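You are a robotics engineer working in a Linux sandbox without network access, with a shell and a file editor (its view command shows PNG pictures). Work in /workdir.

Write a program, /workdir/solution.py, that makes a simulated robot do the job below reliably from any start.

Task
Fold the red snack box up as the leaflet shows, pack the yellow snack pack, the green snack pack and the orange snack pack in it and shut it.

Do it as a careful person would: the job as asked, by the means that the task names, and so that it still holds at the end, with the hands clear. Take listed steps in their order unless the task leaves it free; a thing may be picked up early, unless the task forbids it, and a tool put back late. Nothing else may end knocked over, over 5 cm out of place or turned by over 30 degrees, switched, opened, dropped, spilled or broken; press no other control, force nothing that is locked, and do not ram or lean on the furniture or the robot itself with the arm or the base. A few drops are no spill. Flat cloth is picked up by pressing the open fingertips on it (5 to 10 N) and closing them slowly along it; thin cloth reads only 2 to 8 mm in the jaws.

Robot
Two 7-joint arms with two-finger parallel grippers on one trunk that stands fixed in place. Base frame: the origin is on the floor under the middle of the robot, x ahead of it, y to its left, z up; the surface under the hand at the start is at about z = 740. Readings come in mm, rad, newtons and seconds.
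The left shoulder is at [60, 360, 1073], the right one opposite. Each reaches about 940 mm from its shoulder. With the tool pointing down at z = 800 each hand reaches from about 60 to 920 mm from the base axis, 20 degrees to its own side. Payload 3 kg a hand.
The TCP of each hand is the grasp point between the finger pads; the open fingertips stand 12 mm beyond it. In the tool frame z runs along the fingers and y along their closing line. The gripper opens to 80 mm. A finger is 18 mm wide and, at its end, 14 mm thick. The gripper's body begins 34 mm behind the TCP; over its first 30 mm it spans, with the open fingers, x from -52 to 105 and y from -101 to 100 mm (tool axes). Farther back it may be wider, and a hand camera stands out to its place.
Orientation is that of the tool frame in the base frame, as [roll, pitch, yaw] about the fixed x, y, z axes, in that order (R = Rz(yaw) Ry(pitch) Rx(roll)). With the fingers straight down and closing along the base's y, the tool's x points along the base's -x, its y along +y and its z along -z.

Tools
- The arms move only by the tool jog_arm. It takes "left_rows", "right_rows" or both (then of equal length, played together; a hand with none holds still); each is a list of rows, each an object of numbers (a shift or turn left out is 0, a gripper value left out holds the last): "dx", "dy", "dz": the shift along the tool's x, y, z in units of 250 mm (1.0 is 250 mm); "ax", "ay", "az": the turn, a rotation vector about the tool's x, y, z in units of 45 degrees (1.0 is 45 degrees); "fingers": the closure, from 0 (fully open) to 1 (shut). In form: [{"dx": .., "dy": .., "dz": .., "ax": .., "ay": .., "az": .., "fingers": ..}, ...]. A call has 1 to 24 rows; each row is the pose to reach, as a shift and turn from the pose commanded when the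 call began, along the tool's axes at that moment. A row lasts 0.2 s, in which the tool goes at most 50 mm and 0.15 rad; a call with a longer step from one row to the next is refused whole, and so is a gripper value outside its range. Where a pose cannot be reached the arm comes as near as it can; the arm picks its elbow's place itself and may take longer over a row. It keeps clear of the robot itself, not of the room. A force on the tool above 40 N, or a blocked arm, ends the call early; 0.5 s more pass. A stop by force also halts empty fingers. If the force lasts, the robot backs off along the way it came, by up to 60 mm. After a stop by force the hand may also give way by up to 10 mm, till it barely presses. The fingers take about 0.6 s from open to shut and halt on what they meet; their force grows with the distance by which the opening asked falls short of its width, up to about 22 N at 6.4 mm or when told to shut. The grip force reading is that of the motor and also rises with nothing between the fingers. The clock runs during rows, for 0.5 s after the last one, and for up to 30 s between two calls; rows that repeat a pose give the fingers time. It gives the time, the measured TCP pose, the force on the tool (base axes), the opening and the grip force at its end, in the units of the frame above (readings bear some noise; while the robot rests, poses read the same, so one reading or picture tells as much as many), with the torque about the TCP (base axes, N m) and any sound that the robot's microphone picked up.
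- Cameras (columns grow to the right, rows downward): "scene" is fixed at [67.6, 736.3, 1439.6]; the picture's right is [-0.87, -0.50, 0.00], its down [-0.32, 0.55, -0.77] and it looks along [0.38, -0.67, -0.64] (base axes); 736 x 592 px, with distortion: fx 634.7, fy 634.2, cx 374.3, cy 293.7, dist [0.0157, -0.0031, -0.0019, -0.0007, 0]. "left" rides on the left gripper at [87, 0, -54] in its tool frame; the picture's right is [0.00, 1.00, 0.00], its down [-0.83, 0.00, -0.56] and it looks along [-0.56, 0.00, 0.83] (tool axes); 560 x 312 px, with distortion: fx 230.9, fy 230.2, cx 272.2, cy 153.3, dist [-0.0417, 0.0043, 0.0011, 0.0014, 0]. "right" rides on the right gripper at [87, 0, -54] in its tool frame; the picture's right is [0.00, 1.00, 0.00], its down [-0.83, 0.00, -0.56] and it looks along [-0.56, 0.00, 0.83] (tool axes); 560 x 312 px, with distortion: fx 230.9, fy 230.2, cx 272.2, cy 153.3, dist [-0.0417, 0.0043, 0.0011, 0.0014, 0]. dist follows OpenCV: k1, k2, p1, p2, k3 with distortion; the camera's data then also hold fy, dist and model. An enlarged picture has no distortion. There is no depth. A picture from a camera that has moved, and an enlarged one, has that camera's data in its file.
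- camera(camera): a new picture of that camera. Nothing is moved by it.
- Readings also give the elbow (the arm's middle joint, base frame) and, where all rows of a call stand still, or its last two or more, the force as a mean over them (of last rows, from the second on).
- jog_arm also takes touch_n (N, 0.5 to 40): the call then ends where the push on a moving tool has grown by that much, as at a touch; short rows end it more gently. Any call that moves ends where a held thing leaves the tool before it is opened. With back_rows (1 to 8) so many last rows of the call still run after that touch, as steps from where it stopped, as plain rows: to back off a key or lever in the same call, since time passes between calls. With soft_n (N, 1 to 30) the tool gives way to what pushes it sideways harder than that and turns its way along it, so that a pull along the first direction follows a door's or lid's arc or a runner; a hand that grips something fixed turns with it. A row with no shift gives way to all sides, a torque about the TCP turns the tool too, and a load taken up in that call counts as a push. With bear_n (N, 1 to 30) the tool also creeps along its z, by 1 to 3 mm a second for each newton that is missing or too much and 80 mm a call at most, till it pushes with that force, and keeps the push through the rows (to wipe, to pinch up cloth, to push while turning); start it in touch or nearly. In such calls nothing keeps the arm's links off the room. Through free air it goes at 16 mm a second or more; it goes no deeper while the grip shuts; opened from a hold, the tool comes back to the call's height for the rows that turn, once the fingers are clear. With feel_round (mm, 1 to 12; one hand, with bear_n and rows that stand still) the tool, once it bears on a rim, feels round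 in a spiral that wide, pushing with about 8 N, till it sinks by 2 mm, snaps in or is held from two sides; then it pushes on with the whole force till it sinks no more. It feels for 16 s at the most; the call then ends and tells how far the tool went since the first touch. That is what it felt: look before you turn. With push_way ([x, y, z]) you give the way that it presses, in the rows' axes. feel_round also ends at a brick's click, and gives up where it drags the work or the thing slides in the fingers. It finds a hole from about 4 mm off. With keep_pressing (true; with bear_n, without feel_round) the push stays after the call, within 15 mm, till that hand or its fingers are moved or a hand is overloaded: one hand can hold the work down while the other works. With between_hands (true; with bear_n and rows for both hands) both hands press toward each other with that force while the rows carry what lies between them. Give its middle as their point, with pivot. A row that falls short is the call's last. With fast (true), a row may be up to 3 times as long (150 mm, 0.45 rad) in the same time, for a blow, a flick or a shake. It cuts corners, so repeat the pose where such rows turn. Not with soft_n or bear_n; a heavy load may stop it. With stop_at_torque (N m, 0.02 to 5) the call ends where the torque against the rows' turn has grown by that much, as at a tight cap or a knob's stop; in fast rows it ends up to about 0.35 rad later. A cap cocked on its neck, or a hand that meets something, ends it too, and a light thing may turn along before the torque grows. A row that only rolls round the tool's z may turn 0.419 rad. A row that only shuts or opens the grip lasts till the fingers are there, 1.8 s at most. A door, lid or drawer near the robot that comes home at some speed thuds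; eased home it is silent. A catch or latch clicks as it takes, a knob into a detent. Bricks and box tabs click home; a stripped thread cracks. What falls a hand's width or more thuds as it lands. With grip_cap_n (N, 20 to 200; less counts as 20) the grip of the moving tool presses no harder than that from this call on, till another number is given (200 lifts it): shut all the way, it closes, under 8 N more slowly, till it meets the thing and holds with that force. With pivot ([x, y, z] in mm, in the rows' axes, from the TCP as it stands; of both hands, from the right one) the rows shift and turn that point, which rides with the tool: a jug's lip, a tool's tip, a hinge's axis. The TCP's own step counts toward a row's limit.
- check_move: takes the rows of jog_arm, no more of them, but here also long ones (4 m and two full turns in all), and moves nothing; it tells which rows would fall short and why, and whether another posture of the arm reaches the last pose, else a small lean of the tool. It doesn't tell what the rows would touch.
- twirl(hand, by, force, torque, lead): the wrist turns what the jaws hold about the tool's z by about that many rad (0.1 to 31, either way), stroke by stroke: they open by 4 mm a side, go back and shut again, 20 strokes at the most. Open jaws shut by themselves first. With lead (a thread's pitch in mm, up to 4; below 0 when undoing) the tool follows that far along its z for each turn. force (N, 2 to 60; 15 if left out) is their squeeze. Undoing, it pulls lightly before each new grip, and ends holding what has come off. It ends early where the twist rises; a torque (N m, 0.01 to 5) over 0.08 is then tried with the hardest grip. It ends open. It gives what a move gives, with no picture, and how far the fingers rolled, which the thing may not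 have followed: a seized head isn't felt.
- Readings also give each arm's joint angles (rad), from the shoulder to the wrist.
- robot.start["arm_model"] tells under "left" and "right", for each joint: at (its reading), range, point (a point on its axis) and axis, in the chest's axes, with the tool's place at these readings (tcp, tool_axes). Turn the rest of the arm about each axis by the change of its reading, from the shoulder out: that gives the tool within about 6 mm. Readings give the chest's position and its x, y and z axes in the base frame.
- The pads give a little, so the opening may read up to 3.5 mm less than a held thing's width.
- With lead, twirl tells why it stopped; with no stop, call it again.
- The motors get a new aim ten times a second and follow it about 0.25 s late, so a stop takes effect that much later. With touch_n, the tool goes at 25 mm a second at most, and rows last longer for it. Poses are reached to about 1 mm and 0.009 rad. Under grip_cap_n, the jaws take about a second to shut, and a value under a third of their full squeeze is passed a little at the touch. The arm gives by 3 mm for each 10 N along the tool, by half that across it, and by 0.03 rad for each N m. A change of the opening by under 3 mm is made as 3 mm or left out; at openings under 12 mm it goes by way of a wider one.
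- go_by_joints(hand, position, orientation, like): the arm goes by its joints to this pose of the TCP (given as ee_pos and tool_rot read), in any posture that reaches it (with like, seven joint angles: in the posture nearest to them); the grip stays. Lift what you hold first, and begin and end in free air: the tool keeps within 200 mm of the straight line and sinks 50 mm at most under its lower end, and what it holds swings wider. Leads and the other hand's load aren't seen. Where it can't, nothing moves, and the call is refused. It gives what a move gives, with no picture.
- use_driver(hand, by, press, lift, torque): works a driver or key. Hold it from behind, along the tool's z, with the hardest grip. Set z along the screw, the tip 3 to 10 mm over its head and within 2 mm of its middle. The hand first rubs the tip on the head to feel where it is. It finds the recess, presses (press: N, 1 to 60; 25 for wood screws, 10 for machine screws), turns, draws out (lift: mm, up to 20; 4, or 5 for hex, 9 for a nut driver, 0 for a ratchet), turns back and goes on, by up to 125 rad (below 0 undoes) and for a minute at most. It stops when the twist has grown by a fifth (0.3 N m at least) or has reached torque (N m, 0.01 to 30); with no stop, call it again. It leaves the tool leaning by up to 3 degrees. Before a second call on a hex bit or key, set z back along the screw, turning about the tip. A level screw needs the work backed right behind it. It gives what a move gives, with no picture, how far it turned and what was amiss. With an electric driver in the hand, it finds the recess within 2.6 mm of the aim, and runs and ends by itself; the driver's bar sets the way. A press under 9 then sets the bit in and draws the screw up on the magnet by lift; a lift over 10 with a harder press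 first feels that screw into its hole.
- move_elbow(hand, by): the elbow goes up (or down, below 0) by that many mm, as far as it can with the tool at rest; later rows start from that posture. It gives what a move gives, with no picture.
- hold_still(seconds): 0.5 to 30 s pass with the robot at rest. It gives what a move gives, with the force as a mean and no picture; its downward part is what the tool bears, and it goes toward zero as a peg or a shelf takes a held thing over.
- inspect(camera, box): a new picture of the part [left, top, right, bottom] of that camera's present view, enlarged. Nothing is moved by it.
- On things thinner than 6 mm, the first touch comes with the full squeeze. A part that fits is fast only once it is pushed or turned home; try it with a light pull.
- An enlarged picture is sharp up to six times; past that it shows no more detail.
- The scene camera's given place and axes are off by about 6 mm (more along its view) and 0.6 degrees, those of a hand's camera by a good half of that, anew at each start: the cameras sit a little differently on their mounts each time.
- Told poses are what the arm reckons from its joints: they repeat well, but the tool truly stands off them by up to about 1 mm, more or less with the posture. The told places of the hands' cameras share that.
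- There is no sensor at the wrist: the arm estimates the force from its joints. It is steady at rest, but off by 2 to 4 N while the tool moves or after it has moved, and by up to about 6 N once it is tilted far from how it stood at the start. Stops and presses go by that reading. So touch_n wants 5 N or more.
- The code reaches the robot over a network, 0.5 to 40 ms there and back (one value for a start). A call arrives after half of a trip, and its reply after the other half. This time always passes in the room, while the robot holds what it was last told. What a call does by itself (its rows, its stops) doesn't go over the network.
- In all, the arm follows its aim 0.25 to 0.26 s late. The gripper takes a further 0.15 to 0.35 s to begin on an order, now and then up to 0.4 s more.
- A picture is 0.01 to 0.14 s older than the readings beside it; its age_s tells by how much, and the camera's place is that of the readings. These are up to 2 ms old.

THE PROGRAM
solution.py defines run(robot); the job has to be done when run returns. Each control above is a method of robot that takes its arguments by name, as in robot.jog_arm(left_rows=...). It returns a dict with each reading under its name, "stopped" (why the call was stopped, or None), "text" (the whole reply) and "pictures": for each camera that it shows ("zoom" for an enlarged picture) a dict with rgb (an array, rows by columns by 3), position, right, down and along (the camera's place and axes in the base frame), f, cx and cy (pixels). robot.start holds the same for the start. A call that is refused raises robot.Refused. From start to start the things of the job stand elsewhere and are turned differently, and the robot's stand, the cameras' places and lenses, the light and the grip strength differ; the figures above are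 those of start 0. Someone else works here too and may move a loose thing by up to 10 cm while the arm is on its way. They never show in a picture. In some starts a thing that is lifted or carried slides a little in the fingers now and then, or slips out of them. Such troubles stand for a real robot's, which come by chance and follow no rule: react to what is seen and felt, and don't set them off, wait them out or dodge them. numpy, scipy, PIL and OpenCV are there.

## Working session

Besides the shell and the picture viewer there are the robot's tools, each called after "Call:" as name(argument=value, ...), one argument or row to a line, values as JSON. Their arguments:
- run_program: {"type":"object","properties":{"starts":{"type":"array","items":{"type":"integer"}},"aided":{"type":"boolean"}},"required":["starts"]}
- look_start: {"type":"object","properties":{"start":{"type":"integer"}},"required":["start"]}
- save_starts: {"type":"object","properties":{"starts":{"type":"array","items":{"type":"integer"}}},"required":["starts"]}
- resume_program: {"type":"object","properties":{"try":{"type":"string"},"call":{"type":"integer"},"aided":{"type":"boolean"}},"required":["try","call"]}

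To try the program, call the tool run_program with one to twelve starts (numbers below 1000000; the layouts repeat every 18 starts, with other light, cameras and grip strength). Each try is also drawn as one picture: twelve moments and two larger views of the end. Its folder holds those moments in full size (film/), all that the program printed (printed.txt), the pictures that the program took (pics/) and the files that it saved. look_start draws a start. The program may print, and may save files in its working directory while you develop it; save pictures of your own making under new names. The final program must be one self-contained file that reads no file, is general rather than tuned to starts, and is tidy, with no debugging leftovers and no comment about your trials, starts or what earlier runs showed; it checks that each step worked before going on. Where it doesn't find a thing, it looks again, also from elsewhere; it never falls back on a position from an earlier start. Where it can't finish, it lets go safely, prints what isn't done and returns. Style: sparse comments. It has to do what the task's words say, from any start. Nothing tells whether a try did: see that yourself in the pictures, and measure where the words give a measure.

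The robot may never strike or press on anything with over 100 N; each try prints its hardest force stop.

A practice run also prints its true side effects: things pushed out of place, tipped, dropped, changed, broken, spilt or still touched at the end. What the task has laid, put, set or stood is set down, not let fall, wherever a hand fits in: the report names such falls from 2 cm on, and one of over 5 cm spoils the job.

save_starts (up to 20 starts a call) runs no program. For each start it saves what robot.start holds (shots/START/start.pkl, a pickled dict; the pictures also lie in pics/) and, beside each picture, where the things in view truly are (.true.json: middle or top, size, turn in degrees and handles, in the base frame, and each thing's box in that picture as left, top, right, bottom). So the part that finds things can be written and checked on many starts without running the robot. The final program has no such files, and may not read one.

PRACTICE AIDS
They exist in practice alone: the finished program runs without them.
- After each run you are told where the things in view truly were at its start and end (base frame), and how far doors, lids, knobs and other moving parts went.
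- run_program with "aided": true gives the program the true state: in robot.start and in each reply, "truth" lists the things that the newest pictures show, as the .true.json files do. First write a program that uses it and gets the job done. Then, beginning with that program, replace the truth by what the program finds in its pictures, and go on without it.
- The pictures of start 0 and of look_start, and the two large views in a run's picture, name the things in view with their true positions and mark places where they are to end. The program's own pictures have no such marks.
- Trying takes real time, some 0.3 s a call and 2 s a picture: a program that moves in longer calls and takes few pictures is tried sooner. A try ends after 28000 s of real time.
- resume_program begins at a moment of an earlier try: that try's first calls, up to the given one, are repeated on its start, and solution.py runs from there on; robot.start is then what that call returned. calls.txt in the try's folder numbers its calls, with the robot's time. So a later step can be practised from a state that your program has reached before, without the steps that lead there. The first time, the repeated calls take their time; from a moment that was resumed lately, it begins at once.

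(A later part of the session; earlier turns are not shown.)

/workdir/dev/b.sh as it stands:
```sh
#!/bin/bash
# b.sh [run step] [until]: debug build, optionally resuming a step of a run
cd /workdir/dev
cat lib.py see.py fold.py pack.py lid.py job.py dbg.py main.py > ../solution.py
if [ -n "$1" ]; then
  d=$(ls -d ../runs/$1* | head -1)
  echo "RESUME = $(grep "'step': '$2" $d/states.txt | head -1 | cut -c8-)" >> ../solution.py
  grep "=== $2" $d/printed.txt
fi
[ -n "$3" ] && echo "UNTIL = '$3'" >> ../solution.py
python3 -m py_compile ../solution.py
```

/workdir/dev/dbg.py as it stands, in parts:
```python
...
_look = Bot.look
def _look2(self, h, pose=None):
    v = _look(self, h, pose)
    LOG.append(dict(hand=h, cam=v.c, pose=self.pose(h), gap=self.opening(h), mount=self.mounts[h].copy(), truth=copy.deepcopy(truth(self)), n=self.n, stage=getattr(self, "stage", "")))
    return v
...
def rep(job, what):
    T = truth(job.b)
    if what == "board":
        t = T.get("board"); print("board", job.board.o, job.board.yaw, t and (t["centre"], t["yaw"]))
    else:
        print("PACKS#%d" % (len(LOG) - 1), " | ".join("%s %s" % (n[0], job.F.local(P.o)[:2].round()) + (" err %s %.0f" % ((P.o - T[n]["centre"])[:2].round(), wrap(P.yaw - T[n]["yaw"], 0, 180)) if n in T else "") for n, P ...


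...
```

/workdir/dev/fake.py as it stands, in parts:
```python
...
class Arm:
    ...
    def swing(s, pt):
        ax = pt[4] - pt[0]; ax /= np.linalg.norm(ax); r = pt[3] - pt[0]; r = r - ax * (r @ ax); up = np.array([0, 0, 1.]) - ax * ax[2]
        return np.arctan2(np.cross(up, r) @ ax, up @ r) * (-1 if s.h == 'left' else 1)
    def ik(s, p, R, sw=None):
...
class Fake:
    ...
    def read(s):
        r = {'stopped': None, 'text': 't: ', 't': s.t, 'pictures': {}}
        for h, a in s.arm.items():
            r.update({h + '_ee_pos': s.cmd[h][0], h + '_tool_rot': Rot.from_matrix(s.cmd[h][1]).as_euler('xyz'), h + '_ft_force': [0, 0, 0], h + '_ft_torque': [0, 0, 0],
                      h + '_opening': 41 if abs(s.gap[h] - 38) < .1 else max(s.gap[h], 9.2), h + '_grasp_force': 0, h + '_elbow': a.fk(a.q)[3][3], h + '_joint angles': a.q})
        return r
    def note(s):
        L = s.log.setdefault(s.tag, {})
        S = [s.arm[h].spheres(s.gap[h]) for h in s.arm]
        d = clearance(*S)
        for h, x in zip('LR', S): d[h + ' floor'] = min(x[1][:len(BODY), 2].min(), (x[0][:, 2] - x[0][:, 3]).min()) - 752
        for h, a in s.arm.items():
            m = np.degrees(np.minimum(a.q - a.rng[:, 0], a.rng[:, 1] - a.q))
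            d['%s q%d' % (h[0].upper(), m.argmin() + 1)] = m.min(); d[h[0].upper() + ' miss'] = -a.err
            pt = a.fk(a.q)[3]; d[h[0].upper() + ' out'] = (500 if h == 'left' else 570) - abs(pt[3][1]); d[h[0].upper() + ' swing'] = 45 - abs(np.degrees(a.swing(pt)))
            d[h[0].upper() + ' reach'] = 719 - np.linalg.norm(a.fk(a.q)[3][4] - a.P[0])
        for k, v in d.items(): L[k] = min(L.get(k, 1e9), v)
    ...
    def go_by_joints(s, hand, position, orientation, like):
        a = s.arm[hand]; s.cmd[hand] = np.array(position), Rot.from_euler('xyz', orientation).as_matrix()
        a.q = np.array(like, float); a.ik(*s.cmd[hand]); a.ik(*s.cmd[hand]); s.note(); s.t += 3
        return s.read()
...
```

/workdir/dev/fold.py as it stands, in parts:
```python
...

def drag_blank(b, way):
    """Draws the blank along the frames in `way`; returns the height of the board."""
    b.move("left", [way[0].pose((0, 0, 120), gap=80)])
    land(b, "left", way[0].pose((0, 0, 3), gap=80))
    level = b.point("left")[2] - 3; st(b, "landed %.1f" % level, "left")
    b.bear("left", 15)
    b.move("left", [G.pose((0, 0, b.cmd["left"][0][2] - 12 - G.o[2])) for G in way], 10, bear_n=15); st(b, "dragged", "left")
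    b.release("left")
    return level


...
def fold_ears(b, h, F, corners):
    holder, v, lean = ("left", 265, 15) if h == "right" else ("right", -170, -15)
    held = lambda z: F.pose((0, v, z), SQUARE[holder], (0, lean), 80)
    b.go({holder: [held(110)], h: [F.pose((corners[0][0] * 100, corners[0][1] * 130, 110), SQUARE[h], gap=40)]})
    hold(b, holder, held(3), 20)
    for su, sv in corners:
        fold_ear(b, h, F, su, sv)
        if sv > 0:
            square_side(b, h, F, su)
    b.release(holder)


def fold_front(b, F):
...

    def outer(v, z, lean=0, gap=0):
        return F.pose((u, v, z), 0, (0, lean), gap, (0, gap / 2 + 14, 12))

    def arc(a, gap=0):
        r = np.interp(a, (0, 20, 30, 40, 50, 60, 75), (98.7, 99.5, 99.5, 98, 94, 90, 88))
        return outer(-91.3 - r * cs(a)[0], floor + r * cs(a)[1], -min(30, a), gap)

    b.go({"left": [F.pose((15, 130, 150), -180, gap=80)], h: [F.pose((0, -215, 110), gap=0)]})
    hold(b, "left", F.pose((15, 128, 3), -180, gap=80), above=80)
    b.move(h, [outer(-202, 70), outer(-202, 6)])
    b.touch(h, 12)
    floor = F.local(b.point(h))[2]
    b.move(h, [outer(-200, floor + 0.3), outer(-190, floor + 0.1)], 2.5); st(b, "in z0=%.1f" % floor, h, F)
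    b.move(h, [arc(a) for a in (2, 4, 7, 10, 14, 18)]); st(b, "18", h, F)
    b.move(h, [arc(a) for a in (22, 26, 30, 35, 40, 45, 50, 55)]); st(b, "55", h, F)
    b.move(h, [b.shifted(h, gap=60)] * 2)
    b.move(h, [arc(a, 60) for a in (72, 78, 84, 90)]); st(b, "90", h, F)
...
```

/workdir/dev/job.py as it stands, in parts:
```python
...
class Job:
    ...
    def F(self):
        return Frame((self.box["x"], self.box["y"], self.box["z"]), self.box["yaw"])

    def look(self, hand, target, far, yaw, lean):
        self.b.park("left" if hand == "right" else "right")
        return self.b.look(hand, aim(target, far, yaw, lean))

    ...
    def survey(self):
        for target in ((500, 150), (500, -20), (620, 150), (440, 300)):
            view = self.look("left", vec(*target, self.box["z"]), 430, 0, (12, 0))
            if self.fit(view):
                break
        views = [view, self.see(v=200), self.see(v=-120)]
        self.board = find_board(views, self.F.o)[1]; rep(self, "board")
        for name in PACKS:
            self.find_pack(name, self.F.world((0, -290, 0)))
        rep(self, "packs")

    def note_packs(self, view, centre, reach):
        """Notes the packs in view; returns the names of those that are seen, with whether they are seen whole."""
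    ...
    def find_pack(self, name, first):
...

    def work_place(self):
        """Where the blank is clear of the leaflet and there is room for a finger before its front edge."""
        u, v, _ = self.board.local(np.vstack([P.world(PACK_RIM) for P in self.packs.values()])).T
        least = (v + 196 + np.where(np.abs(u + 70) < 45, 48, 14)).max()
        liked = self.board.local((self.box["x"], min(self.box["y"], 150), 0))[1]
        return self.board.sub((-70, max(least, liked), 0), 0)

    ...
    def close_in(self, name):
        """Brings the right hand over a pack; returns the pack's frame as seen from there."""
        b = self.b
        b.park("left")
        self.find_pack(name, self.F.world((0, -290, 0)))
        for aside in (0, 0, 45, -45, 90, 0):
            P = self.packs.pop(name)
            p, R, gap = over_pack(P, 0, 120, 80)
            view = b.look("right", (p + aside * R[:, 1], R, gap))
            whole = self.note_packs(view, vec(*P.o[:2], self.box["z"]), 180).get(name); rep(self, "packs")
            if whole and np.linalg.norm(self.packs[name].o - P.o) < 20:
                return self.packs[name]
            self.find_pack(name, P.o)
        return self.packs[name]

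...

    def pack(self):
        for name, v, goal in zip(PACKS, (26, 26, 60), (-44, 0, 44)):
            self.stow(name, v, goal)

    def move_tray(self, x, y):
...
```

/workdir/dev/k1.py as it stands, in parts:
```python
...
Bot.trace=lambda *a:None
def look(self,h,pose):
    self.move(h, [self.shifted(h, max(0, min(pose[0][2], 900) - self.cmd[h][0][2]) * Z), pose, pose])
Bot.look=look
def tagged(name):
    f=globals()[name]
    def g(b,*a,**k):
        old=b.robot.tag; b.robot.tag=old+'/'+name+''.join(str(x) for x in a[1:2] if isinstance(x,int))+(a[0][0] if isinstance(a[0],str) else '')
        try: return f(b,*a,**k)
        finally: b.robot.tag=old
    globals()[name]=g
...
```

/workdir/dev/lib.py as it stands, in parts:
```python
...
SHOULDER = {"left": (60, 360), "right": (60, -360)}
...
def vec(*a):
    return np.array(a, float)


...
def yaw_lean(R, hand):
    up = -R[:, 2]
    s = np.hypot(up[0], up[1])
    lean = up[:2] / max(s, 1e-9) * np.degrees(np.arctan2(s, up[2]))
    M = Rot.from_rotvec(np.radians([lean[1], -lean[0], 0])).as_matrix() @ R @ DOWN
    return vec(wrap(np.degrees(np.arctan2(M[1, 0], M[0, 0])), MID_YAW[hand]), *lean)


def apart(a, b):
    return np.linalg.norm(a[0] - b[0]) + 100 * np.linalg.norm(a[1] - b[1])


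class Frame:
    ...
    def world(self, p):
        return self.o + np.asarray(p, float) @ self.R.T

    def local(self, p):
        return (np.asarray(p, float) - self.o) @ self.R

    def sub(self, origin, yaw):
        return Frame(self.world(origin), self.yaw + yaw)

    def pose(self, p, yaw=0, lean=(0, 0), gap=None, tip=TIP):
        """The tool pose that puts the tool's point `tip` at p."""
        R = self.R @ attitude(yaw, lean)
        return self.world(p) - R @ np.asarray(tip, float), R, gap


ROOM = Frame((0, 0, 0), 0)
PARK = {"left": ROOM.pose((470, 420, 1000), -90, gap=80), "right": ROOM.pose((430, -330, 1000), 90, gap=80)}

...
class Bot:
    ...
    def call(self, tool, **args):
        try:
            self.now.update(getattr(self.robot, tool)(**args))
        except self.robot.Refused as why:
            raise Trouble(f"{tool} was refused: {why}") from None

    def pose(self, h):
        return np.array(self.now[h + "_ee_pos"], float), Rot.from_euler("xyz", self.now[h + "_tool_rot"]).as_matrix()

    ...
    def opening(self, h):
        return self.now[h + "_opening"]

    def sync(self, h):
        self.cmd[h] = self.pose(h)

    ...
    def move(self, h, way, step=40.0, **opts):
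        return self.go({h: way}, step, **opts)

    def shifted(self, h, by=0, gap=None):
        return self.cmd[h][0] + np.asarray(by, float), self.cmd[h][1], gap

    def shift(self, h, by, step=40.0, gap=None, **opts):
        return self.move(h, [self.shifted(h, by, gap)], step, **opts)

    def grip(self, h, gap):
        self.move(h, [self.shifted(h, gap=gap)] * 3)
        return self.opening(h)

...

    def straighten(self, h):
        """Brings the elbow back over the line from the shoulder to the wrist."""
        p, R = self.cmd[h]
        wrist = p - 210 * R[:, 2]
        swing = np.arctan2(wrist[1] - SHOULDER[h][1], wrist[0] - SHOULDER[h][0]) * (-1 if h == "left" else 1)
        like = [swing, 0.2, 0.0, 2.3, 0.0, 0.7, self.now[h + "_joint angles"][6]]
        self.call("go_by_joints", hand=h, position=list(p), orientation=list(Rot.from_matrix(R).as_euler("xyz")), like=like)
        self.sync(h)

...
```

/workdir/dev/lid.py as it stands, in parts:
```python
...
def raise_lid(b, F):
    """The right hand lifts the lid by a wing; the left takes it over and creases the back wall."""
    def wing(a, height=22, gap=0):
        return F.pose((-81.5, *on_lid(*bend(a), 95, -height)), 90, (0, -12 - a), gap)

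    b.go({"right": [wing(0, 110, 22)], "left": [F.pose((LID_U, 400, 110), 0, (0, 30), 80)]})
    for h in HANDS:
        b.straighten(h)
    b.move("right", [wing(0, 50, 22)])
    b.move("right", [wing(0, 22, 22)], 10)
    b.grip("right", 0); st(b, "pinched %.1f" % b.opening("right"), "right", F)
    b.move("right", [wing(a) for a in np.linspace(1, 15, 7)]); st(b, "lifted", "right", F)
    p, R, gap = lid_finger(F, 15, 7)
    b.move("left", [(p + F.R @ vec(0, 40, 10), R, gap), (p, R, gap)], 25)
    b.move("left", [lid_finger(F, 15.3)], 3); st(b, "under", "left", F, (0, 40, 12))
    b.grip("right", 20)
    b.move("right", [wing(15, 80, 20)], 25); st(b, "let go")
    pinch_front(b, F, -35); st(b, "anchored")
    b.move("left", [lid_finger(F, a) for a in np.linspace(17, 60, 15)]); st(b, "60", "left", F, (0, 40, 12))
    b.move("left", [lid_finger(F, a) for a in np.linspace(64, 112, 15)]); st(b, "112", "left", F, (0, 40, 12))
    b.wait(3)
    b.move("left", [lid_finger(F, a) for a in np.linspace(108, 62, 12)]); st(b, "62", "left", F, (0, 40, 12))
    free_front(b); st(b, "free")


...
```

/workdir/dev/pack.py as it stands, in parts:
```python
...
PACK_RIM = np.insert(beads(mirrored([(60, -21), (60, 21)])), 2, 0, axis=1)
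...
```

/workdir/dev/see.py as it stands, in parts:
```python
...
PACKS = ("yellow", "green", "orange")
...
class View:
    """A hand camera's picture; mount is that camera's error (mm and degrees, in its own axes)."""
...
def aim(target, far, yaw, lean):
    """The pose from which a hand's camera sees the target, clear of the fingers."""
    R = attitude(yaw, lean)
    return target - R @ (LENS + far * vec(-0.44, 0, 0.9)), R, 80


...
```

```bash
cd /workdir/dev && python3 - <<'E'
s=open('lib.py').read()
i=s.index('    def straighten')
s=s[:i]+'''    def swing(self, h, pose):
        """Goes by the joints, to a posture with the elbow over the line from the shoulder to the wrist."""
        p, R, _ = pose
        x, y = (p - 210 * R[:, 2])[:2] - SHOULDER[h]
        sense = -1 if h == "left" else 1
        bearing = np.arctan2(y, x)
        like = [sense * bearing, 0.2, 0.0, 2.3, 0.0, 0.7, sense * (bearing - np.radians(yaw_lean(R, h)[0]))]
        self.call("go_by_joints", hand=h, position=list(p), orientation=list(Rot.from_matrix(R).as_euler("xyz")), like=like)
        self.sync(h)

    def fly(self, h, pose):
        """Goes to a pose high over the table and opens the fingers."""
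        if apart(self.cmd[h], pose) > 10:
            if self.cmd[h][0][2] < 920:
                self.shift(h, (930 - self.cmd[h][0][2]) * Z)
            self.swing(h, pose)
            self.grip(h, 80)

    def park(self, h):
        self.fly(h, PARK[h])

    def look(self, h):
        self.call("camera", camera=h)
        return View(h, self.now["pictures"][h], self.pose(h), self.opening(h), self.mounts[h])
'''
s=s.replace('ROOM.pose((470, 420, 1000), -90, gap=80), "right": ROOM.pose((430, -330, 1000), 90, gap=80)','ROOM.pose((440, 480, 1000), -60), "right": ROOM.pose((440, -360, 1000), 60)')
open('lib.py','w').write(s)
s=open('lid.py').read()
s=s.replace("b.straighten(h)","b.swing(h, b.shifted(h))")
open('lid.py','w').write(s)
s=open('fold.py').read()
s=s.replace('("left", 265, 15)','("left", 290, 18)').replace('F.pose((15, 130, 150), -180, gap=80)','F.pose((15, 130, 150), gap=80)').replace('F.pose((15, 128, 3), -180, gap=80)','F.pose((15, 128, 3), gap=80)')
open('fold.py','w').write(s)
s=open('job.py').read()
s=s.replace("        return self.b.look(hand, aim(target, far, yaw, lean))","        self.b.fly(hand, aim(target, far, yaw, lean))\n        return self.b.look(hand)")
s=s.replace('''            view = b.look("right", (p + aside * R[:, 1], R, gap))
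            whole = self.note_packs(view, ''','''            b.move("right", [(p + aside * R[:, 1], R, gap)] * 2)
            whole = self.note_packs(b.look("right"), ''')
i=s.index('    def work_place'); j=s.index('        def drag')
s=s[:i]+'''    def work_place(self, room, lane=0):
        """A place for the box that is clear of the leaflet and in easy reach, with the packs `room` before its middle
        and `lane` more where a finger has to come down."""
        self.packs.clear()
        for name in PACKS:
            self.find_pack(name, self.F.world((0, -290, 0)))
        rep(self, "packs")
        u, v, _ = self.board.local(np.vstack([P.world(PACK_RIM) for P in self.packs.values()])).T
        least = (v + room + lane * (np.abs(u + 70) < 45)).max()
        liked = self.board.local((self.box["x"], min(self.box["y"], 150), 0))[1]
        return self.board.sub((-70, max(least, liked), 0), 0)

    def place_blank(self):
        goal = self.work_place(210, 34); print("goal", goal.o, goal.yaw)

'''+s[j:]
s=s.replace('''        for name in PACKS:
            self.find_pack(name, self.F.world((0, -290, 0)))
        rep(self, "packs")

    def note''','''
    def note''')
s=s.replace('''    def pack(self):
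''','''    def pack(self):
        if self.box["y"] > 170:
            self.move_tray(*self.work_place(150).o[:2])
''')
open('job.py','w').write(s)
s=open('dbg.py').read()
s=s.replace("def _look2(self, h, pose=None):\n    v = _look(self, h, pose)","def _look2(self, h):\n    v = _look(self, h)")
open('dbg.py','w').write(s)
s=open('k1.py').read()
i=s.index('def look'); j=s.index('def tagged')
s=s[:i]+"Bot.look=lambda *a:None\n"+s[j:]
open('k1.py','w').write(s)
s=open('fake.py').read()
s=s.replace("a.q = np.array(like, float); a.ik(*s.cmd[hand]); a.ik(*s.cmd[hand]); s.note(); s.t += 3","""q0 = a.q; a.q = np.clip(np.array(like, float), *a.rng.T); a.ik(*s.cmd[hand]); a.ik(*s.cmd[hand]); q1 = a.q; s.t += 3
        for k in np.linspace(0.15, 1, 7): a.q = q0 + (q1 - q0) * k; s.note()""")
open('fake.py','w').write(s)
E
time python3 k1.py 0 1 2 3 4 5 6 8 13 17
```

```text
2 t=760 goal [375. 228. 752.] 0.0 [fold-sides: arms 23, Larm-Rhand 11] [fold-ears/fold_earsr: R q7 0] [fold-flap: Larm-Rhand -0]
3 t=758 goal [362. 219. 752.] 0.0 [fold-sides: arms 22, Larm-Rhand 7] [fold-ears/fold_earsr: R q7 0] [lock-wall/fold_front: L q4 3] [lock-wall: L q4 3] [fold-flap: Larm-Rhand -5]
6 t=711 goal [468.  97. 752.] 0.0 [fold-ears/fold_earsr: R q7 0]
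8 t=759 goal [416. 201. 752.] 0.0 [fold-sides: Larm-Rhand 25] [fold-ears/fold_earsr: R q7 0] [fold-flap: Larm-Rhand 23]
0 t=733 goal [375. 100. 752.] 0.0 [fold-sides/fold_lengthwise1: R q7 2] [fold-ears/fold_earsr: R q7 0] [fold-flap: Larm-Rhand 4]
1 t=734 goal [366. 148. 752.] 0.0 [fold-sides: Larm-Rhand 16] [fold-ears/fold_earsr: R q7 0] [fold-flap: Larm-Rhand 0] [fold-flap/fold_lengthwise1: R q7 3]
4 t=710 goal [425.  63. 752.] 0.0 [fold-ears/fold_earsr: R q7 0] [pack-snacks: R q4 2] [fold-flap: Larm-Rhand 27]
5 t=713 goal [566. 160. 752.] 0.0 [fold-ears/fold_earsr: R q7 2] [pack-snacks/push_pack: R reach -0]
13 t=737 goal [424. 205. 752.] 0.0 [fold-sides: Larm-Rhand 27] [fold-ears/fold_earsr: R q7 0] [fold-flap: Larm-Rhand 27]
17 t=738 goal [469. 268. 752.] 0.0 [fold-sides: arms 32, Larm-Rhand 23] [fold-ears/fold_earsr: R q7 2] [fold-ears: L q4 3] [fold-ears/fold_earsl: L q4 0, L q7 0]
real	0m44.813s
user	1m13.810s
sys	0m0.153s
```

```bash
cd /workdir/dev && python3 - <<'E'
s=open('lib.py').read()
s=s.replace('''            if self.cmd[h][0][2] < 920:
                self.shift(h, (930 - self.cmd[h][0][2]) * Z)
''','''            p = self.cmd[h][0]
            if p[2] < 920:
                self.move(h, [self.shifted(h, max(0, 850 - p[2]) * Z), self.shifted(h, vec(*(pose[0] - p)[:2] / 3, 930 - p[2]))])
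''')
open('lib.py','w').write(s)
E
python3 k1.py 2 3 17 1; ./b.sh
```

```text
2 t=772 goal [375. 228. 752.] 0.0 [fold-ears/fold_earsr: R q7 0]
1 t=744 goal [366. 148. 752.] 0.0 [fold-ears/fold_earsr: R q7 0] [fold-flap/fold_lengthwise1: R q7 3]
3 t=770 goal [362. 219. 752.] 0.0 [fold-ears/fold_earsr: R q7 0] [lock-wall/fold_front: L q4 3] [lock-wall: L q4 3]
17 t=750 goal [469. 268. 752.] 0.0 [fold-ears/fold_earsr: R q7 2] [fold-ears: L q4 3] [fold-ears/fold_earsl: L q4 0, L q7 0]
```

Call:
run_program(
  starts=[4,3],
  aided=true,
)

```text
start 4: the program ran to its end; ended at 814 s after 432 calls; force stops 0; side effects: none; picture: runs/052_start4/film.png
truly, at the start (base frame, mm): red snack box middle [495.0, 63.0, 753.0], turned 0.0 degrees; yellow snack pack middle [547.0, -252.0, 762.0], turned 86.0 degrees; red snack box inside top [495.0, 65.0, 755.0], turned 0.0 degrees; green snack pack middle [651.0, -264.0, 762.0], turned 78.0 degrees; orange snack pack middle [365.0, -304.0, 762.0], turned 155.0 degrees; red snack box left side middle [384.0, 63.0, 753.0], turned to 0.0 degrees (shut 90.0, open 0.0); order box board middle [495.0, 70.0, 746.0], turned -90.0 degrees; red snack box left back ear middle [384.0, 179.0, 753.0], turned to 0.0 degrees (shut 90.0, open 0.0); red snack box left front ear middle [384.0, -54.0, 753.0], turned to -0.0 degrees (shut 90.0, open 0.0); red snack box inner wall middle [495.0, -108.0, 753.0], turned to 0.0 degrees (shut 90.0, open 0.0); red snack box back wall middle [495.0, 180.0, 753.0], turned to -0.0 degrees (shut 90.0, open 0.0); red snack box front wall middle [495.0, -53.0, 753.0], turned to -0.0 degrees (shut 90.0, open 0.0); red snack box wall top middle [495.0, -81.0, 753.0], turned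 to -0.0 degrees (shut 90.0, open 0.0); red snack box right side middle [606.0, 64.0, 753.0], turned to 0.0 degrees (shut 90.0, open 0.0); red snack box left lid wing middle [394.0, 294.0, 753.0], turned to 0.0 degrees (shut 90.0, open 0.0); red snack box right back ear middle [606.0, 179.0, 753.0], turned to 0.0 degrees (shut 90.0, open 0.0)
truly, at the end (base frame, mm): red snack box middle [433.0, -81.0, 753.0], turned -1.0 degrees; red snack box inside top [433.0, -79.0, 755.0], turned -1.0 degrees; red snack box wall top middle [432.0, -169.0, 803.0], turned to 87.7 degrees (shut 90.0, open 0.0); red snack box front wall middle [432.0, -173.0, 778.0], turned to 89.4 degrees (shut 90.0, open 0.0); red snack box inner wall middle [432.0, -165.0, 779.0], turned to 91.4 degrees (shut 90.0, open 0.0); red snack box right front ear middle [489.0, -170.0, 778.0], turned to 89.6 degrees (shut 90.0, open 0.0); red snack box lid flap middle [432.0, -161.0, 776.0], turned to 85.4 degrees (shut 90.0, open 0.0); red snack box left front ear middle [375.0, -168.0, 778.0], turned to 89.6 degrees (shut 90.0, open 0.0); red snack box lid middle [433.0, -74.0, 799.0], turned to 94.4 degrees (shut 90.0, open 0.0); red snack box right side middle [520.0, -82.0, 778.0], turned to 89.8 degrees (shut 90.0, open 0.0); red snack box right lid wing middle [515.0, -77.0, 780.0], turned to 92.3 degrees (shut 90.0, open 0.0); red snack box left side middle [347.0, -79.0, 778.0], turned to 89.9 degrees (shut 90.0, open 0.0); red snack box left lid wing middle [351.0, -75.0, 780.0], turned to 89.6 degrees (shut 90.0, open 0.0); red snack box back wall middle [435.0, 12.0, 778.0], turned to 87.7 degrees (shut 90.0, open 0.0); red snack box left back ear middle [376.0, 9.0, 778.0], turned to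 89.5 degrees (shut 90.0, open 0.0)
truly, parts that move: red snack box left side turns from 90 (shut) to 0 (open) degrees: 0 at the start, 0 to 156.7 on the way, 89.9 at the end; red snack box left back ear turns from 90 (shut) to 0 (open) degrees: 0 at the start, -59.6 to 154.1 on the way, 89.5 at the end; red snack box left front ear turns from 90 (shut) to 0 (open) degrees: -0 at the start, -65 to 153.3 on the way, 89.6 at the end; red snack box inner wall turns from 90 (shut) to 0 (open) degrees: 0 at the start, 0 to 108.1 on the way, 91.4 at the end; red snack box back wall turns from 90 (shut) to 0 (open) degrees: -0 at the start, -0.9 to 90.5 on the way, 87.7 at the end; red snack box front wall turns from 90 (shut) to 0 (open) degrees: -0 at the start, -0.1 to 90.5 on the way, 89.4 at the end; red snack box wall top turns from 90 (shut) to 0 (open) degrees: -0 at the start, -0.1 to 98.1 on the way, 87.7 at the end; red snack box right side turns from 90 (shut) to 0 (open) degrees: 0 at the start, 0 to 156.1 on the way, 89.8 at the end
(92)
in z0=-0.0 t=697 [-39.6   9.2   0.6] F[-1.3 16.4  2.1] box 432,-79,753 y0 t0 
up t=700 [-22.6   9.5  30.7] F[-3.4 12.   8.3] box 433,-79,753 y0 t0 FL=51
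out t=702 box 433,-79,753 y0 t0 FL=22
53 t=704 [-19.7   9.2  23.9] F[-0.2  0.2 -3.2] box 433,-79,753 y0 t0 FL=56
top t=708 [19.2  8.9 25.1] F[-2.4  1.2  2.6] box 433,-79,753 y0 t0 FL=130
held t=711 [18.7  9.  25.4] F[-1.   0.6  1.8] box 433,-79,753 y0 t0 
rest t=714 box 433,-79,753 y0 t0 FL=72
   ! t=715.5 right off by [ -1.1  -0.8 -11.4] F [-0.1 -0.8  0.8]
SEE#38 l share 0.99 at 433.0 -79.4 -0.1 err -0.0 -0.4 -0.1 FL=70(72)
=== shut the lid call 387 t=727
pinched 3.0 t=738 [-81.3 235.8  23.6] F[-0.6 -0.3  0. ] box 433,-79,753 y0 t0 nW=90
lifted t=740 [-82.3 226.2  54.1] F[-1.  -1.  -0.1] box 432,-79,754 y0 t0 BW=7 LID=8
under t=743 [ 43.1 295.7  42.8] F[-1.6 -1.  -1. ] box 433,-79,754 y0 t0 
let go t=745 box 433,-80,753 y0 t0 
anchored t=752 box 433,-80,754 y0 t0  bw~8
60 t=755 [ 43.3 202.1 174.3] F[-3.5  0.8 -0.7] box 433,-79,754 y0 t0 LID=13 bw~48
112 t=758 [ 44.1  39.2 185.1] F[-3.   1.1  0.6] box 433,-80,753 y-1 t0 LID=21 bw~90
62 t=765 [ 43.5 195.4 177.4] F[-1.4  0.3 -0.6] box 433,-79,753 y0 t0 LID=10 bw~53
free t=767 box 433,-79,753 y0 t0  bw~53
stop t=772 [ -0.8 -93.6  48. ] F[-0.7 -1.5 -0.1] box 432,-79,753 y0 t0  bw~53
112 t=775 [ 43.5  44.  173.8] F[-4.5  0.1 -2.1] box 433,-79,753 y-1 t0 LID=22 bw~91
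   elbow t=777 left swing 23 at [ 275.  357. 1319.]
135 t=777 [ 43.7  -0.4 143.9] F[-2.7  1.9  0.1] box 433,-79,753 y-1 t0 LID=45 bw~90
slid t=780 [44.3 40.3 79.4] F[-1.6 -2.1  0.5] box 433,-79,753 y-1 t0 LID=62 bw~90
slid 2 t=782 [43.5 36.9 75.9] F[-1.2 -2.4 -0.5] box 433,-79,753 y-1 t0 BW=90 LID=67
straddle t=784 [44.1 25.  78.6] F[-3.3  0.8  1.2] box 433,-79,753 y-1 t0 
flap in t=788 [ -0.9 -72.4  85.1] F[-0.2 -1.6  0.2] box 433,-80,753 y-1 t0 FL=110
tuck t=790 [ -1.1 -75.5  62.3] F[-0.4 -1.6  0.4] box 433,-79,753 y-1 t0 LID=77 FL=107
   elbow t=792 left swing 2 at [ 235.  237. 1320.]
tuck t=792 [ -1.1 -79.1  61.7] F[-0.4 -2.8 -0.5] box 434,-79,753 y-1 t0 BW=88 LID=84 FL=102
away t=794 box 433,-80,753 y-1 t0 FL=92
home t=797 [43.5 13.7 48.7] F[-3.3  1.3  2.3] box 433,-81,753 y-1 t0 LID=94 FL=86
8 up t=798 box 433,-81,753 y-1 t0 
33 up t=800 box 433,-81,753 y-1 t0 
left off t=802 box 433,-81,753 y-1 t0  bw~88
SEE#39 l share 1.00 at 434.0 -81.4 -0.8 err 1.0 -0.4 0.2 BW=87(88) LID=93(94)
end t=814 box 433,-81,753 y-1 t0 nS=90 fS=90 nFE=90 fFE=90 FW=89 WT=88 IW=91 LID=94 nW=90 fW=92 FL=85 bw~88

start 3: the program ran to its end; ended at 547 s after 327 calls; force stops 3, the hardest at 40 N; side effects: none; picture: runs/052_start3/film.png
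truly, at the start (base frame, mm): red snack box middle [432.0, 202.0, 753.0], turned 0.0 degrees; yellow snack pack middle [563.0, -95.0, 762.0], turned -63.0 degrees; red snack box inside top [432.0, 203.0, 755.0], turned 0.0 degrees; green snack pack middle [431.0, -92.0, 762.0], turned -92.0 degrees; orange snack pack middle [294.0, -81.0, 762.0], turned -100.0 degrees; red snack box right back ear middle [543.0, 317.0, 753.0], turned to 0.0 degrees (shut 90.0, open 0.0); red snack box right side middle [543.0, 201.0, 753.0], turned to 0.0 degrees (shut 90.0, open 0.0); red snack box right lid wing middle [533.0, 432.0, 753.0], turned to 0.0 degrees (shut 90.0, open 0.0); red snack box back wall middle [432.0, 318.0, 753.0], turned to -0.0 degrees (shut 90.0, open 0.0); order box board middle [432.0, 208.0, 746.0], turned -90.0 degrees; red snack box lid middle [432.0, 429.0, 753.0], turned to 0.0 degrees (shut 90.0, open 0.0); order box leaflet middle [800.0, 113.0, 873.0], turned -72.0 degrees; red snack box right front ear middle [542.0, 84.0, 753.0], turned to -0.0 degrees (shut 90.0, open 0.0); red snack box left back ear middle [321.0, 318.0, 753.0], turned to 0.0 degrees (shut 90.0, open 0.0); red snack box front wall middle [431.0, 85.0, 753.0], turned to -0.0 degrees (shut 90.0, open 0.0); red snack box lid flap middle [432.0, 535.0, 753.0], turned to 0.0 degrees (shut 90.0, open 0.0)
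truly, at the end (base frame, mm): red snack box middle [379.0, 276.0, 753.0], turned -2.0 degrees; yellow snack pack middle [563.0, -95.0, 762.0], turned -63.0 degrees; red snack box inside top [379.0, 278.0, 755.0], turned -2.0 degrees; green snack pack middle [431.0, -92.0, 762.0], turned -92.0 degrees; orange snack pack middle [294.0, -81.0, 762.0], turned -100.0 degrees; red snack box right back ear middle [441.0, 363.0, 778.0], turned to 88.3 degrees (shut 90.0, open 0.0); red snack box right lid wing middle [487.0, 504.0, 754.0], turned to 0.2 degrees (shut 90.0, open 0.0); red snack box lid middle [386.0, 504.0, 753.0], turned to -0.0 degrees (shut 90.0, open 0.0); red snack box back wall middle [383.0, 393.0, 753.0], turned to -0.0 degrees (shut 90.0, open 0.0); red snack box left back ear middle [323.0, 367.0, 778.0], turned to 89.3 degrees (shut 90.0, open 0.0); red snack box lid flap middle [390.0, 610.0, 754.0], turned to 0.1 degrees (shut 90.0, open 0.0); red snack box left lid wing middle [285.0, 510.0, 754.0], turned to 0.1 degrees (shut 90.0, open 0.0); red snack box right side middle [466.0, 274.0, 778.0], turned to 89.5 degrees (shut 90.0, open 0.0); red snack box left side middle [292.0, 279.0, 778.0], turned to 89.4 degrees (shut 90.0, open 0.0); red snack box inner wall middle [375.0, 166.0, 820.0], turned to 8.0 degrees (shut 90.0, open 0.0); red snack box right front ear middle [434.0, 186.0, 778.0], turned to 88.4 degrees (shut 90.0, open 0.0)
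truly, parts that move: red snack box right back ear turns from 90 (shut) to 0 (open) degrees: 0 at the start, -63.2 to 152.7 on the way, 88.3 at the end; red snack box right side turns from 90 (shut) to 0 (open) degrees: 0 at the start, 0 to 156.1 on the way, 89.5 at the end; red snack box right lid wing turns from 90 (shut) to 0 (open) degrees: 0 at the start, 0 to 0.2 on the way, 0.2 at the end; red snack box back wall turns from 90 (shut) to 0 (open) degrees: -0 at the start, -0.8 to 1.8 on the way, -0 at the end; red snack box lid turns from 90 (shut) to 0 (open) degrees: 0 at the start, -0.1 to 1.4 on the way, -0 at the end; red snack box right front ear turns from 90 (shut) to 0 (open) degrees: -0 at the start, -56.1 to 152.4 on the way, 88.4 at the end; red snack box left back ear turns from 90 (shut) to 0 (open) degrees: 0 at the start, -59.7 to 154.4 on the way, 89.3 at the end; red snack box front wall turns from 90 (shut) to 0 (open) degrees: -0 at the start, -0 to 90.5 on the way, 51.1 at the end
-12.1 -156.6   69.7] F[ 0.  -4.7 -0.6] box 376,233,753 y-1 t0 FW=27 WT=40 IW=14
90 t=469 [ -12.3 -129.9   67.1] F[ 0.3 -3.1 -0.9] box 376,233,753 y-1 t0 FW=54 WT=56 IW=12
roll t=470 [ -12.  -116.4   63.1] F[ 0.8 -2.2  0.6] box 376,232,753 y-1 t0 FW=60 WT=62
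roll t=471 [ -12.  -104.2   56.3] F[-0.5 -0.5  0.4] box 376,232,753 y-1 t0 FW=66 WT=70
roll t=473 [-12.3 -93.6  51.2] F[ 1.1 -2.3  1.3] box 376,232,753 y-1 t0 FW=68 WT=80
roll t=474 [-12.  -86.1  47.5] F[-0.4 -1.9  1.1] box 376,232,753 y-1 t0 FW=71 WT=89
roll t=475 [-12.1 -77.4  44.3] F[-0.1 -3.7  2.2] box 376,232,753 y-1 t0 FW=86 WT=84 IW=8
down t=476 [-12.2 -75.6  39.9] F[-0.3 -1.9  1.9] box 376,232,753 y-1 t0 FW=90 WT=91
down t=477 [-12.4 -74.8  36. ] F[-0.1 -1.7  3.2] box 376,232,753 y-1 t0 fFE=90 WT=96 IW=10
   ! t=477.8 right hand out of reach, approached as far as the arm can: row 2 (row 2: the arm would meet the other arm; short by 6.0 mm and 0.087 rad)
lock the front wall: out of reach
FAIL call 275 t=478 box 376,232,753 y-1 t0 IW=13
   ! t=479.3 (left tool)
SEE#26 l share 0.94 at 376.2 247.5 -1.5 err -0.8 -0.5 0.5 FW=59(50)
in z0=0.8 t=510 [ -11.1 -203.     2.8] F[-1.4 -4.3  6.1] box 377,248,753 y-2 t0 fFE=88 FW=62 WT=70 IW=8
18 t=512 [ -11.5 -198.5   27.4] F[-0.6  0.9 -0.8] box 377,248,753 y-2 t0 FW=50 WT=55
55 t=514 [ -11.8 -155.3   68.6] F[ 0.5 -1.6 -0.9] box 377,248,753 y-2 t0 
90 t=517 [ -11.3 -128.4   65.7] F[-0.6 -1.2 -1.4] box 377,248,753 y-2 t0 FW=59
roll t=518 [ -11.3 -115.2   61.9] F[-0.5 -1.8 -0.9] box 377,248,753 y-2 t0 FW=65 WT=63
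roll t=519 [ -11.9 -103.2   55.2] F[-1.2 -2.2 -1.4] box 377,248,753 y-2 t0 FW=69 WT=70 IW=10
roll t=520 [-11.2 -94.   49.6] F[-0.4 -1.8 -0.8] box 377,248,753 y-2 t0 FW=71 WT=81
roll t=522 [-11.5 -85.3  45.1] F[-1.3 -0.2 -1.5] box 377,248,753 y-2 t0 FW=75 WT=87 IW=13
roll t=523 [-11.4 -77.6  43.1] F[ 1.6 -4.   1.8] box 377,248,753 y-2 t0 FW=86 WT=83
down t=524 [-11.5 -75.   38.7] F[ 0.2 -2.6  1.9] box 377,248,753 y-2 t0 FW=90 WT=89
   ! t=524.8 right hand out of reach, approached as far as the arm can: row 2 (row 2: the arm would meet the other arm; short by 5.0 mm and 0.087 rad)
lock the front wall: out of reach
FAIL call 307 t=525 box 377,248,753 y-2 t0 WT=91
SEE#27 l share 0.95 at 378.5 275.8 -1.8 err -0.5 -0.2 0.2 FW=51(51)
Stopped: could not lock the front wall. Not done: lock the front wall, pack the snacks, fold the wings and the flap, shut the lid.
end t=547 box 379,276,753 y-2 t0 nS=89 fS=90 fFE=88 nBE=89 fBE=88 IW=8 BW=-0 LID=-0 nW=0 fW=0 FL=0
```

```bash
cd /workdir && grep -v "^\(in z0\|up \|out \|53 \|held\|roll\|nudge\)" runs/052_start4/printed.txt | cut -c1-175 | head -130
```

```text
=== find the blank and the packs call 0 t=0
SEE#0 l share 0.94 at 499.2 57.9 0.1 err 4.2 -5.1 0.1 
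SEE#1 l share 0.80 at 499.2 59.2 0.1 err 4.2 -3.8 0.1 
SEE#2 l share 0.97 at 499.2 59.2 0.1 err 4.2 -3.8 0.1 
SEE#3 l share 0.63 at 499.6 59.6 -0.0 err 4.6 -3.4 -0.0 
SEE#4 l share 0.88 at 499.6 57.1 0.0 err 4.6 -5.9 0.0 
board [499.6  65.1 752. ] 0.0 ([495.0, 70.0, 746.0], -90.0)
=== draw the blank clear call 17 t=19
PACKS#5 y [  48. -311.] err [ 1. -1.] -1 | g [ 153. -323.] err [ 2. -2.] -1 | o [-139. -359.] err [-4.  2.] 2
goal [429.6  57.1 752. ] 0.0
landed 752.2 t=36 [500.6  56.5 755.2] F[-1.5  0.3 -0.1] box 495,63,753 y0 t0 
dragged t=40 [433.   55.8 755.1] F[ 5.9  0.7 15.1] box 432,62,753 y-3 t0 
SEE#6 l share 0.74 at 432.5 56.0 -2.9 err 2.5 -7.0 0.1 
SEE#7 l share 0.89 at 434.0 56.5 -2.6 err 4.0 -6.5 0.4 
=== take its measure call 37 t=51
SEE#14 r share 0.92 at 429.9 62.3 -2.7 err -0.1 -0.7 0.3 
{'left': array([ 3.4,  1.4, -3.8,  0.5,  0.1,  0.1]), 'right': array([-0.6, -1. ,  2.7, -0.4,  0.1, -0.1])}
=== fold the sides call 60 t=80
   elbow t=108 right swing -23 at [  62. -116. 1290.]
   ! t=109.2 right off by [-0.6  0.8 12.5] F [-8.  -3.7 26.2]
top t=109 [38.1  9.9 22.4] F[-8.  -3.7 26.2] box 435,62,753 y-3 t0 nS=150 nFE=-34 nBE=-34
rest t=116 box 435,62,753 y-3 t0 nS=89 nFE=-34 nBE=-31
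   ! t=117.0 left off by [ -0.9   0.7 -11. ] F [ 1.5 -2.6 -0.3]
   elbow t=126 right swing 0 at [  -0. -361. 1394.]
SEE#15 l share 0.93 at 433.8 61.8 -2.8 err 0.8 -0.2 0.2 nS=90(89) nFE=15(-34) nBE=-31(-31)
   elbow t=142 right swing 21 at [ 261. -232. 1297.]
   elbow t=162 left swing 34 at [ 337.  348. 1246.]
   ! t=163.3 left off by [ 4.7 -0.5 12.8] F [ 2.1  3.5 30.7]
top t=163 [33.9  9.2 22.5] F[ 2.1  3.5 30.7] box 433,63,753 y-3 t0 fS=149 fFE=-33 fBE=-33
rest t=170 box 433,63,753 y-3 t0 fS=89 fFE=-29 fBE=-32
   elbow t=173 right swing -5 at [  75. -310. 1395.]
   elbow t=185 left swing 4 at [ 179.  317. 1374.]
SEE#16 l share 0.95 at 433.3 62.1 -2.9 err 0.3 -0.9 0.1 fS=89(89) fFE=-30(-29) fBE=-34(-32)
=== fold the ears call 105 t=185
   elbow t=201 right swing 28 at [ 286. -303. 1302.]
ear top t=202 [-69.9 -40.5  25.8] F[ 3.  -4.7  1.6] box 433,63,754 y-3 t0 nS=78 nFE=153 bw~-1
   ! t=208.5 (left tool)
ear rest t=212 box 433,63,754 y-3 t0 nS=81 nFE=89 bw~-1
   elbow t=222 right swing -2 at [ 230. -202. 1303.]
ear top t=223 [ 69.  -39.8  26.1] F[-3.  -2.2  0.1] box 433,63,754 y-3 t0 fS=78 fFE=154 bw~-1
ear rest t=232 box 434,64,754 y-3 t0 fS=81 fFE=89 bw~-1
   elbow t=237 right swing 19 at [ 239. -169. 1268.]
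   elbow t=244 right swing -5 at [ 171. -152. 1299.]
ear top t=245 [-69.7  42.9  26.1] F[0.7 0.1 1.8] box 434,64,753 y-3 t0 nS=77 nBE=154
ear rest t=254 box 434,64,753 y-3 t0 nS=79 nBE=89
SEE#17 l share 0.97 at 434.4 63.2 -2.9 err 0.4 -0.8 0.1 nS=91(90) fS=81(81)
ear top t=292 [69.8 43.1 26.1] F[-4.7  0.4  2.2] box 434,63,753 y-3 t0 fS=78 fBE=153
   ! t=297.4 (left tool)
ear rest t=302 box 434,63,753 y-3 t0 fS=82 fBE=89
SEE#18 l share 0.96 at 434.7 63.0 -3.0 err 0.7 -0.0 0.0 nS=91(90) fS=90(90)
=== lock the front wall call 167 t=318
   elbow t=332 right swing 20 at [ 258. -385. 1332.]
18 t=332 [ -11.7 -200.9   26.8] F[-1.5 -4.7  0.2] box 435,63,753 y-3 t0 FW=10 WT=8 IW=8
55 t=334 [ -11.6 -157.5   69. ] F[-1.3 -4.6  1.6] box 435,63,753 y-3 t0 FW=26 WT=40 IW=14
90 t=337 [ -11.7 -130.2   66.7] F[-0.8 -1.9  0.5] box 435,63,753 y-3 t0 FW=54 WT=56 IW=12
down t=343 [-11.2 -76.5  40.5] F[-2.9 -1.7  4.9] box 435,63,753 y-3 t0 FW=88 WT=90
down t=344 [-11.3 -75.5  34.8] F[ 0.7 -1.8  5. ] box 435,63,753 y-3 t0 FW=90 WT=97 IW=11
down t=345 [-11.3 -76.4  26.9] F[-0.5 -2.5  7.3] box 435,63,753 y-3 t0 IW=32
down t=346 [-10.7 -79.6  18.9] F[-0.1 -0.1  6.9] box 435,63,753 y-3 t0 IW=52
pinch 22.6 t=349 [-11.4 -82.   11.2] F[1.  2.4 3.9] box 435,63,753 y-3 t0 WT=91 IW=70
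pinch 20.4 t=351 [-11.1 -82.9  11.4] F[0.  4.6 3.8] box 435,63,753 y-3 t0 WT=85 IW=79
pinch 17.8 t=353 [-11.  -84.5  11.5] F[-0.3  3.1  4.9] box 435,63,753 y-3 t0 WT=78 IW=91
pinch 15.9 t=354 [-10.9 -85.6  11.7] F[-0.6  4.3  3.7] box 435,63,753 y-3 t0 WT=75 IW=96
pinch 9.2 t=357 [-11.  -88.9  11.8] F[0.2 0.  3.6] box 435,63,753 y-3 t0 WT=72 IW=108
   HEARD heard: click, click
   ! t=359.1 : click, click
palm t=359 [-10.8 -88.7  10.6] F[-2.1 -4.5 20.6] box 435,63,753 y-3 t0 WT=80 IW=100
released t=364 box 435,63,753 y-3 t0 
   elbow t=365 right swing -2 at [  93. -328. 1396.]
SEE#19 l share 0.98 at 435.8 62.0 -3.1 err 0.8 -1.0 -0.1 FW=90(90)
seat t=385 [-46.3 -76.7  52.2] F[-5.2 -2.9 13.6] box 436,63,753 y-3 t0 WT=88 IW=91
seat t=391 [ 45.2 -77.3  52.1] F[-3.9 -1.9 15. ] box 436,64,753 y-3 t0 
SEE#20 l share 0.98 at 436.4 63.3 -3.0 err 0.4 -0.7 -0.0 FW=89(89)
=== pack the snacks call 220 t=403
PACKS#21 g [ 232. -315.] err [ 0. -0.] -1 | o [ -13. -382.] err [ 39. -14.] 1 | y [ 126. -309.] err [-1. -0.] 0
offset 0
grip 41.4 7N t=416 [ 0.3 -0.4  4. ] F[-0.4 -0.9 -0.6] box 436,64,753 y-3 t0  bw~-0
over 41.4 t=420 [-1.4 25.2 18.8] F[-0.2 -1.6 -0.2] box 436,64,753 y-3 t0 
set t=422 [-1.2 25.6  6.9] F[-1.5 -1.6  4.2] box 436,64,753 y-3 t0 
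SEE#22 r share 0.97 at 435.2 63.1 -3.2 err -0.8 -0.9 -0.2 
PACKS#22 g [ 234. -314.] err [ 0. -0.] -1 | o [-1. 27.] err [ 71. 394.] 22 | y [-1. 27.] err [0. 2.] 0
pushed t=439 [-0.1 -4.9  9.6] F[ 0.4 -1.   0. ] box 435,55,753 y-3 t0 
SEE#23 r share 0.97 at 434.7 54.8 -3.3 err -0.3 -0.2 -0.3 
PACKS#23 g [ 235. -306.] err [ 0. -0.] -1 | o [-1. 35.] err [ 71. 394.] 22 | y [ -0. -35.] err [-0. -0.] -0
pushed t=452 [ 0.8 -4.8 10.4] F[-0.4 -0.2 -0.4] box 435,55,753 y-3 t0 
SEE#24 r share 0.98 at 434.4 53.8 -3.3 err -0.6 -1.2 -0.3 
PACKS#24 g [ 235. -305.] err [ 0. -0.] -1 | o [-0. 36.] err [ 71. 394.] 22 | y [ -0. -42.] err [-0. -0.] 0
PACKS#25 o [-0. 36.] err [ 71. 394.] 22 | y [ -0. -42.] err [-0. -0.] 0 | g [ 235. -305.] err [-0. -0.] -0
offset 0
grip 41.4 7N t=469 [ 0.6 -1.2  4. ] F[-0.3  0.2 -0.3] box 435,55,753 y-3 t0  bw~-0
over 41.4 t=474 [-0.8 26.4 17.4] F[-0.8  0.1  0.9] box 435,55,753 y-3 t0 
set t=476 [-0.7 26.7  6.6] F[0.7 0.3 0.9] box 435,55,753 y-3 t0 
SEE#26 r share 0.98 at 434.8 54.1 -3.3 err -0.2 -0.9 -0.3 
PACKS#26 o [-1. 36.] err [ 71. 394.] 22 | y [ -0. -42.] err [0. 0.] -0 | g [-2. 28.] err [-0.  1.] -0
pushed t=492 [ 0.8 39.9  9.5] F[-0.4  0.8  0.8] box 435,54,753 y-3 t0 
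SEE#27 r share 0.97 at 434.9 53.4 -3.3 err -0.1 -0.6 -0.3 
PACKS#27 o [-1. 36.] err [ 71. 394.] 22 | y [ -1. -39.] err [-0.  2.] -3 | g [-1.  3.] err [-0.  0.] -1
PACKS#28 y [ -2. -46.] err [-2. -4.] -0 | g [-27.  -1.] err [-26.  -2.] -3
PACKS#32 y [ 16. -41.] err [16. -0.] -3 | g [-1.  2.] err [-0. -0.] -0 | o [ -49. -360.] err [0. 1.] -0
offset 0
grip 41.4 7N t=527 [-1.2  0.   3.7] F[ 0.2  0.2 -0.6] box 435,54,753 y-3 t0  bw~-0
over 41.4 t=532 [-0.5 59.8 14.3] F[-0.5  0.8  0. ] box 435,54,753 y-3 t0 
set t=534 [-0.8 59.8  7. ] F[-0.6 -0.1  0.2] box 435,54,753 y-3 t0 
SEE#33 r share 0.97 at 434.6 53.5 -3.3 err -0.4 -0.5 -0.3 
PACKS#33 y [ -1. -42.] err [-0.  2.] -3 | g [-1. -1.] err [-1.  1.] -1 | o [ 1. 62.] err [0. 3.] 0
pushed t=550 [ 0.7 83.5 10.5] F[-0.1 -1.2  0.8] box 435,54,753 y-3 t0 
SEE#34 r share 0.98 at 434.6 53.1 -3.3 err -0.4 -0.9 -0.3 
PACKS#34 y [ -1. -42.] err [-0.  1.] -3 | g [-1. -0.] err [-1.  2.] -1 | o [ 1. 48.] err [0. 2.] -1
=== fold the wings and the flap call 308 t=557
pinched 9.6 t=564 [ -0.7 -87.5  26.5] F[-0.3 -1.2 -0.1] box 435,54,753 y-3 t0 
drawn t=568 box 430,-79,753 y0 t0 
SEE#35 l share 0.98 at 430.9 -79.8 -0.2 err 0.9 -0.8 -0.2 
top t=608 [29.6  9.5 12.3] F[-4.5 -1.2 10.9] box 434,-80,753 y0 t0 nW=160
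rest t=614 box 434,-80,754 y0 t0 nW=92
SEE#36 l share 0.99 at 433.6 -80.3 -0.3 err 0.6 -0.3 -0.3 nW=93(92)
   elbow t=640 right swing 20 at [ 256. -198. 1278.]
   elbow t=655 left swing 26 at [ 329.  365. 1258.]
top t=662 [28.5  8.4 12.6] F[-1.9  4.6 11.7] box 432,-78,753 y0 t0 fW=160
rest t=668 box 432,-78,754 y0 t0 fW=92
   elbow t=671 right swing -0 at [ 106. -306. 1392.]
   elbow t=683 left swing 1 at [ 153.  324. 1384.]
SEE#37 l share 1.00 at 432.6 -79.2 -0.2 err 0.6 -0.2 -0.2 fW=92(92)
top t=708 [19.2  8.9 25.1] F[-2.4  1.2  2.6] box 433,-79,753 y0 t0 FL=130
rest t=714 box 433,-79,753 y0 t0 FL=72
   ! t=715.5 right off by [ -1.1  -0.8 -11.4] F [-0.1 -0.8  0.8]
SEE#38 l share 0.99 at 433.0 -79.4 -0.1 err -0.0 -0.4 -0.1 FL=70(72)
=== shut the lid call 387 t=727
pinched 3.0 t=738 [-81.3 235.8  23.6] F[-0.6 -0.3  0. ] box 433,-79,753 y0 t0 nW=90
lifted t=740 [-82.3 226.2  54.1] F[-1.  -1.  -0.1] box 432,-79,754 y0 t0 BW=7 LID=8
under t=743 [ 43.1 295.7  42.8] F[-1.6 -1.  -1. ] box 433,-79,754 y0 t0 
```

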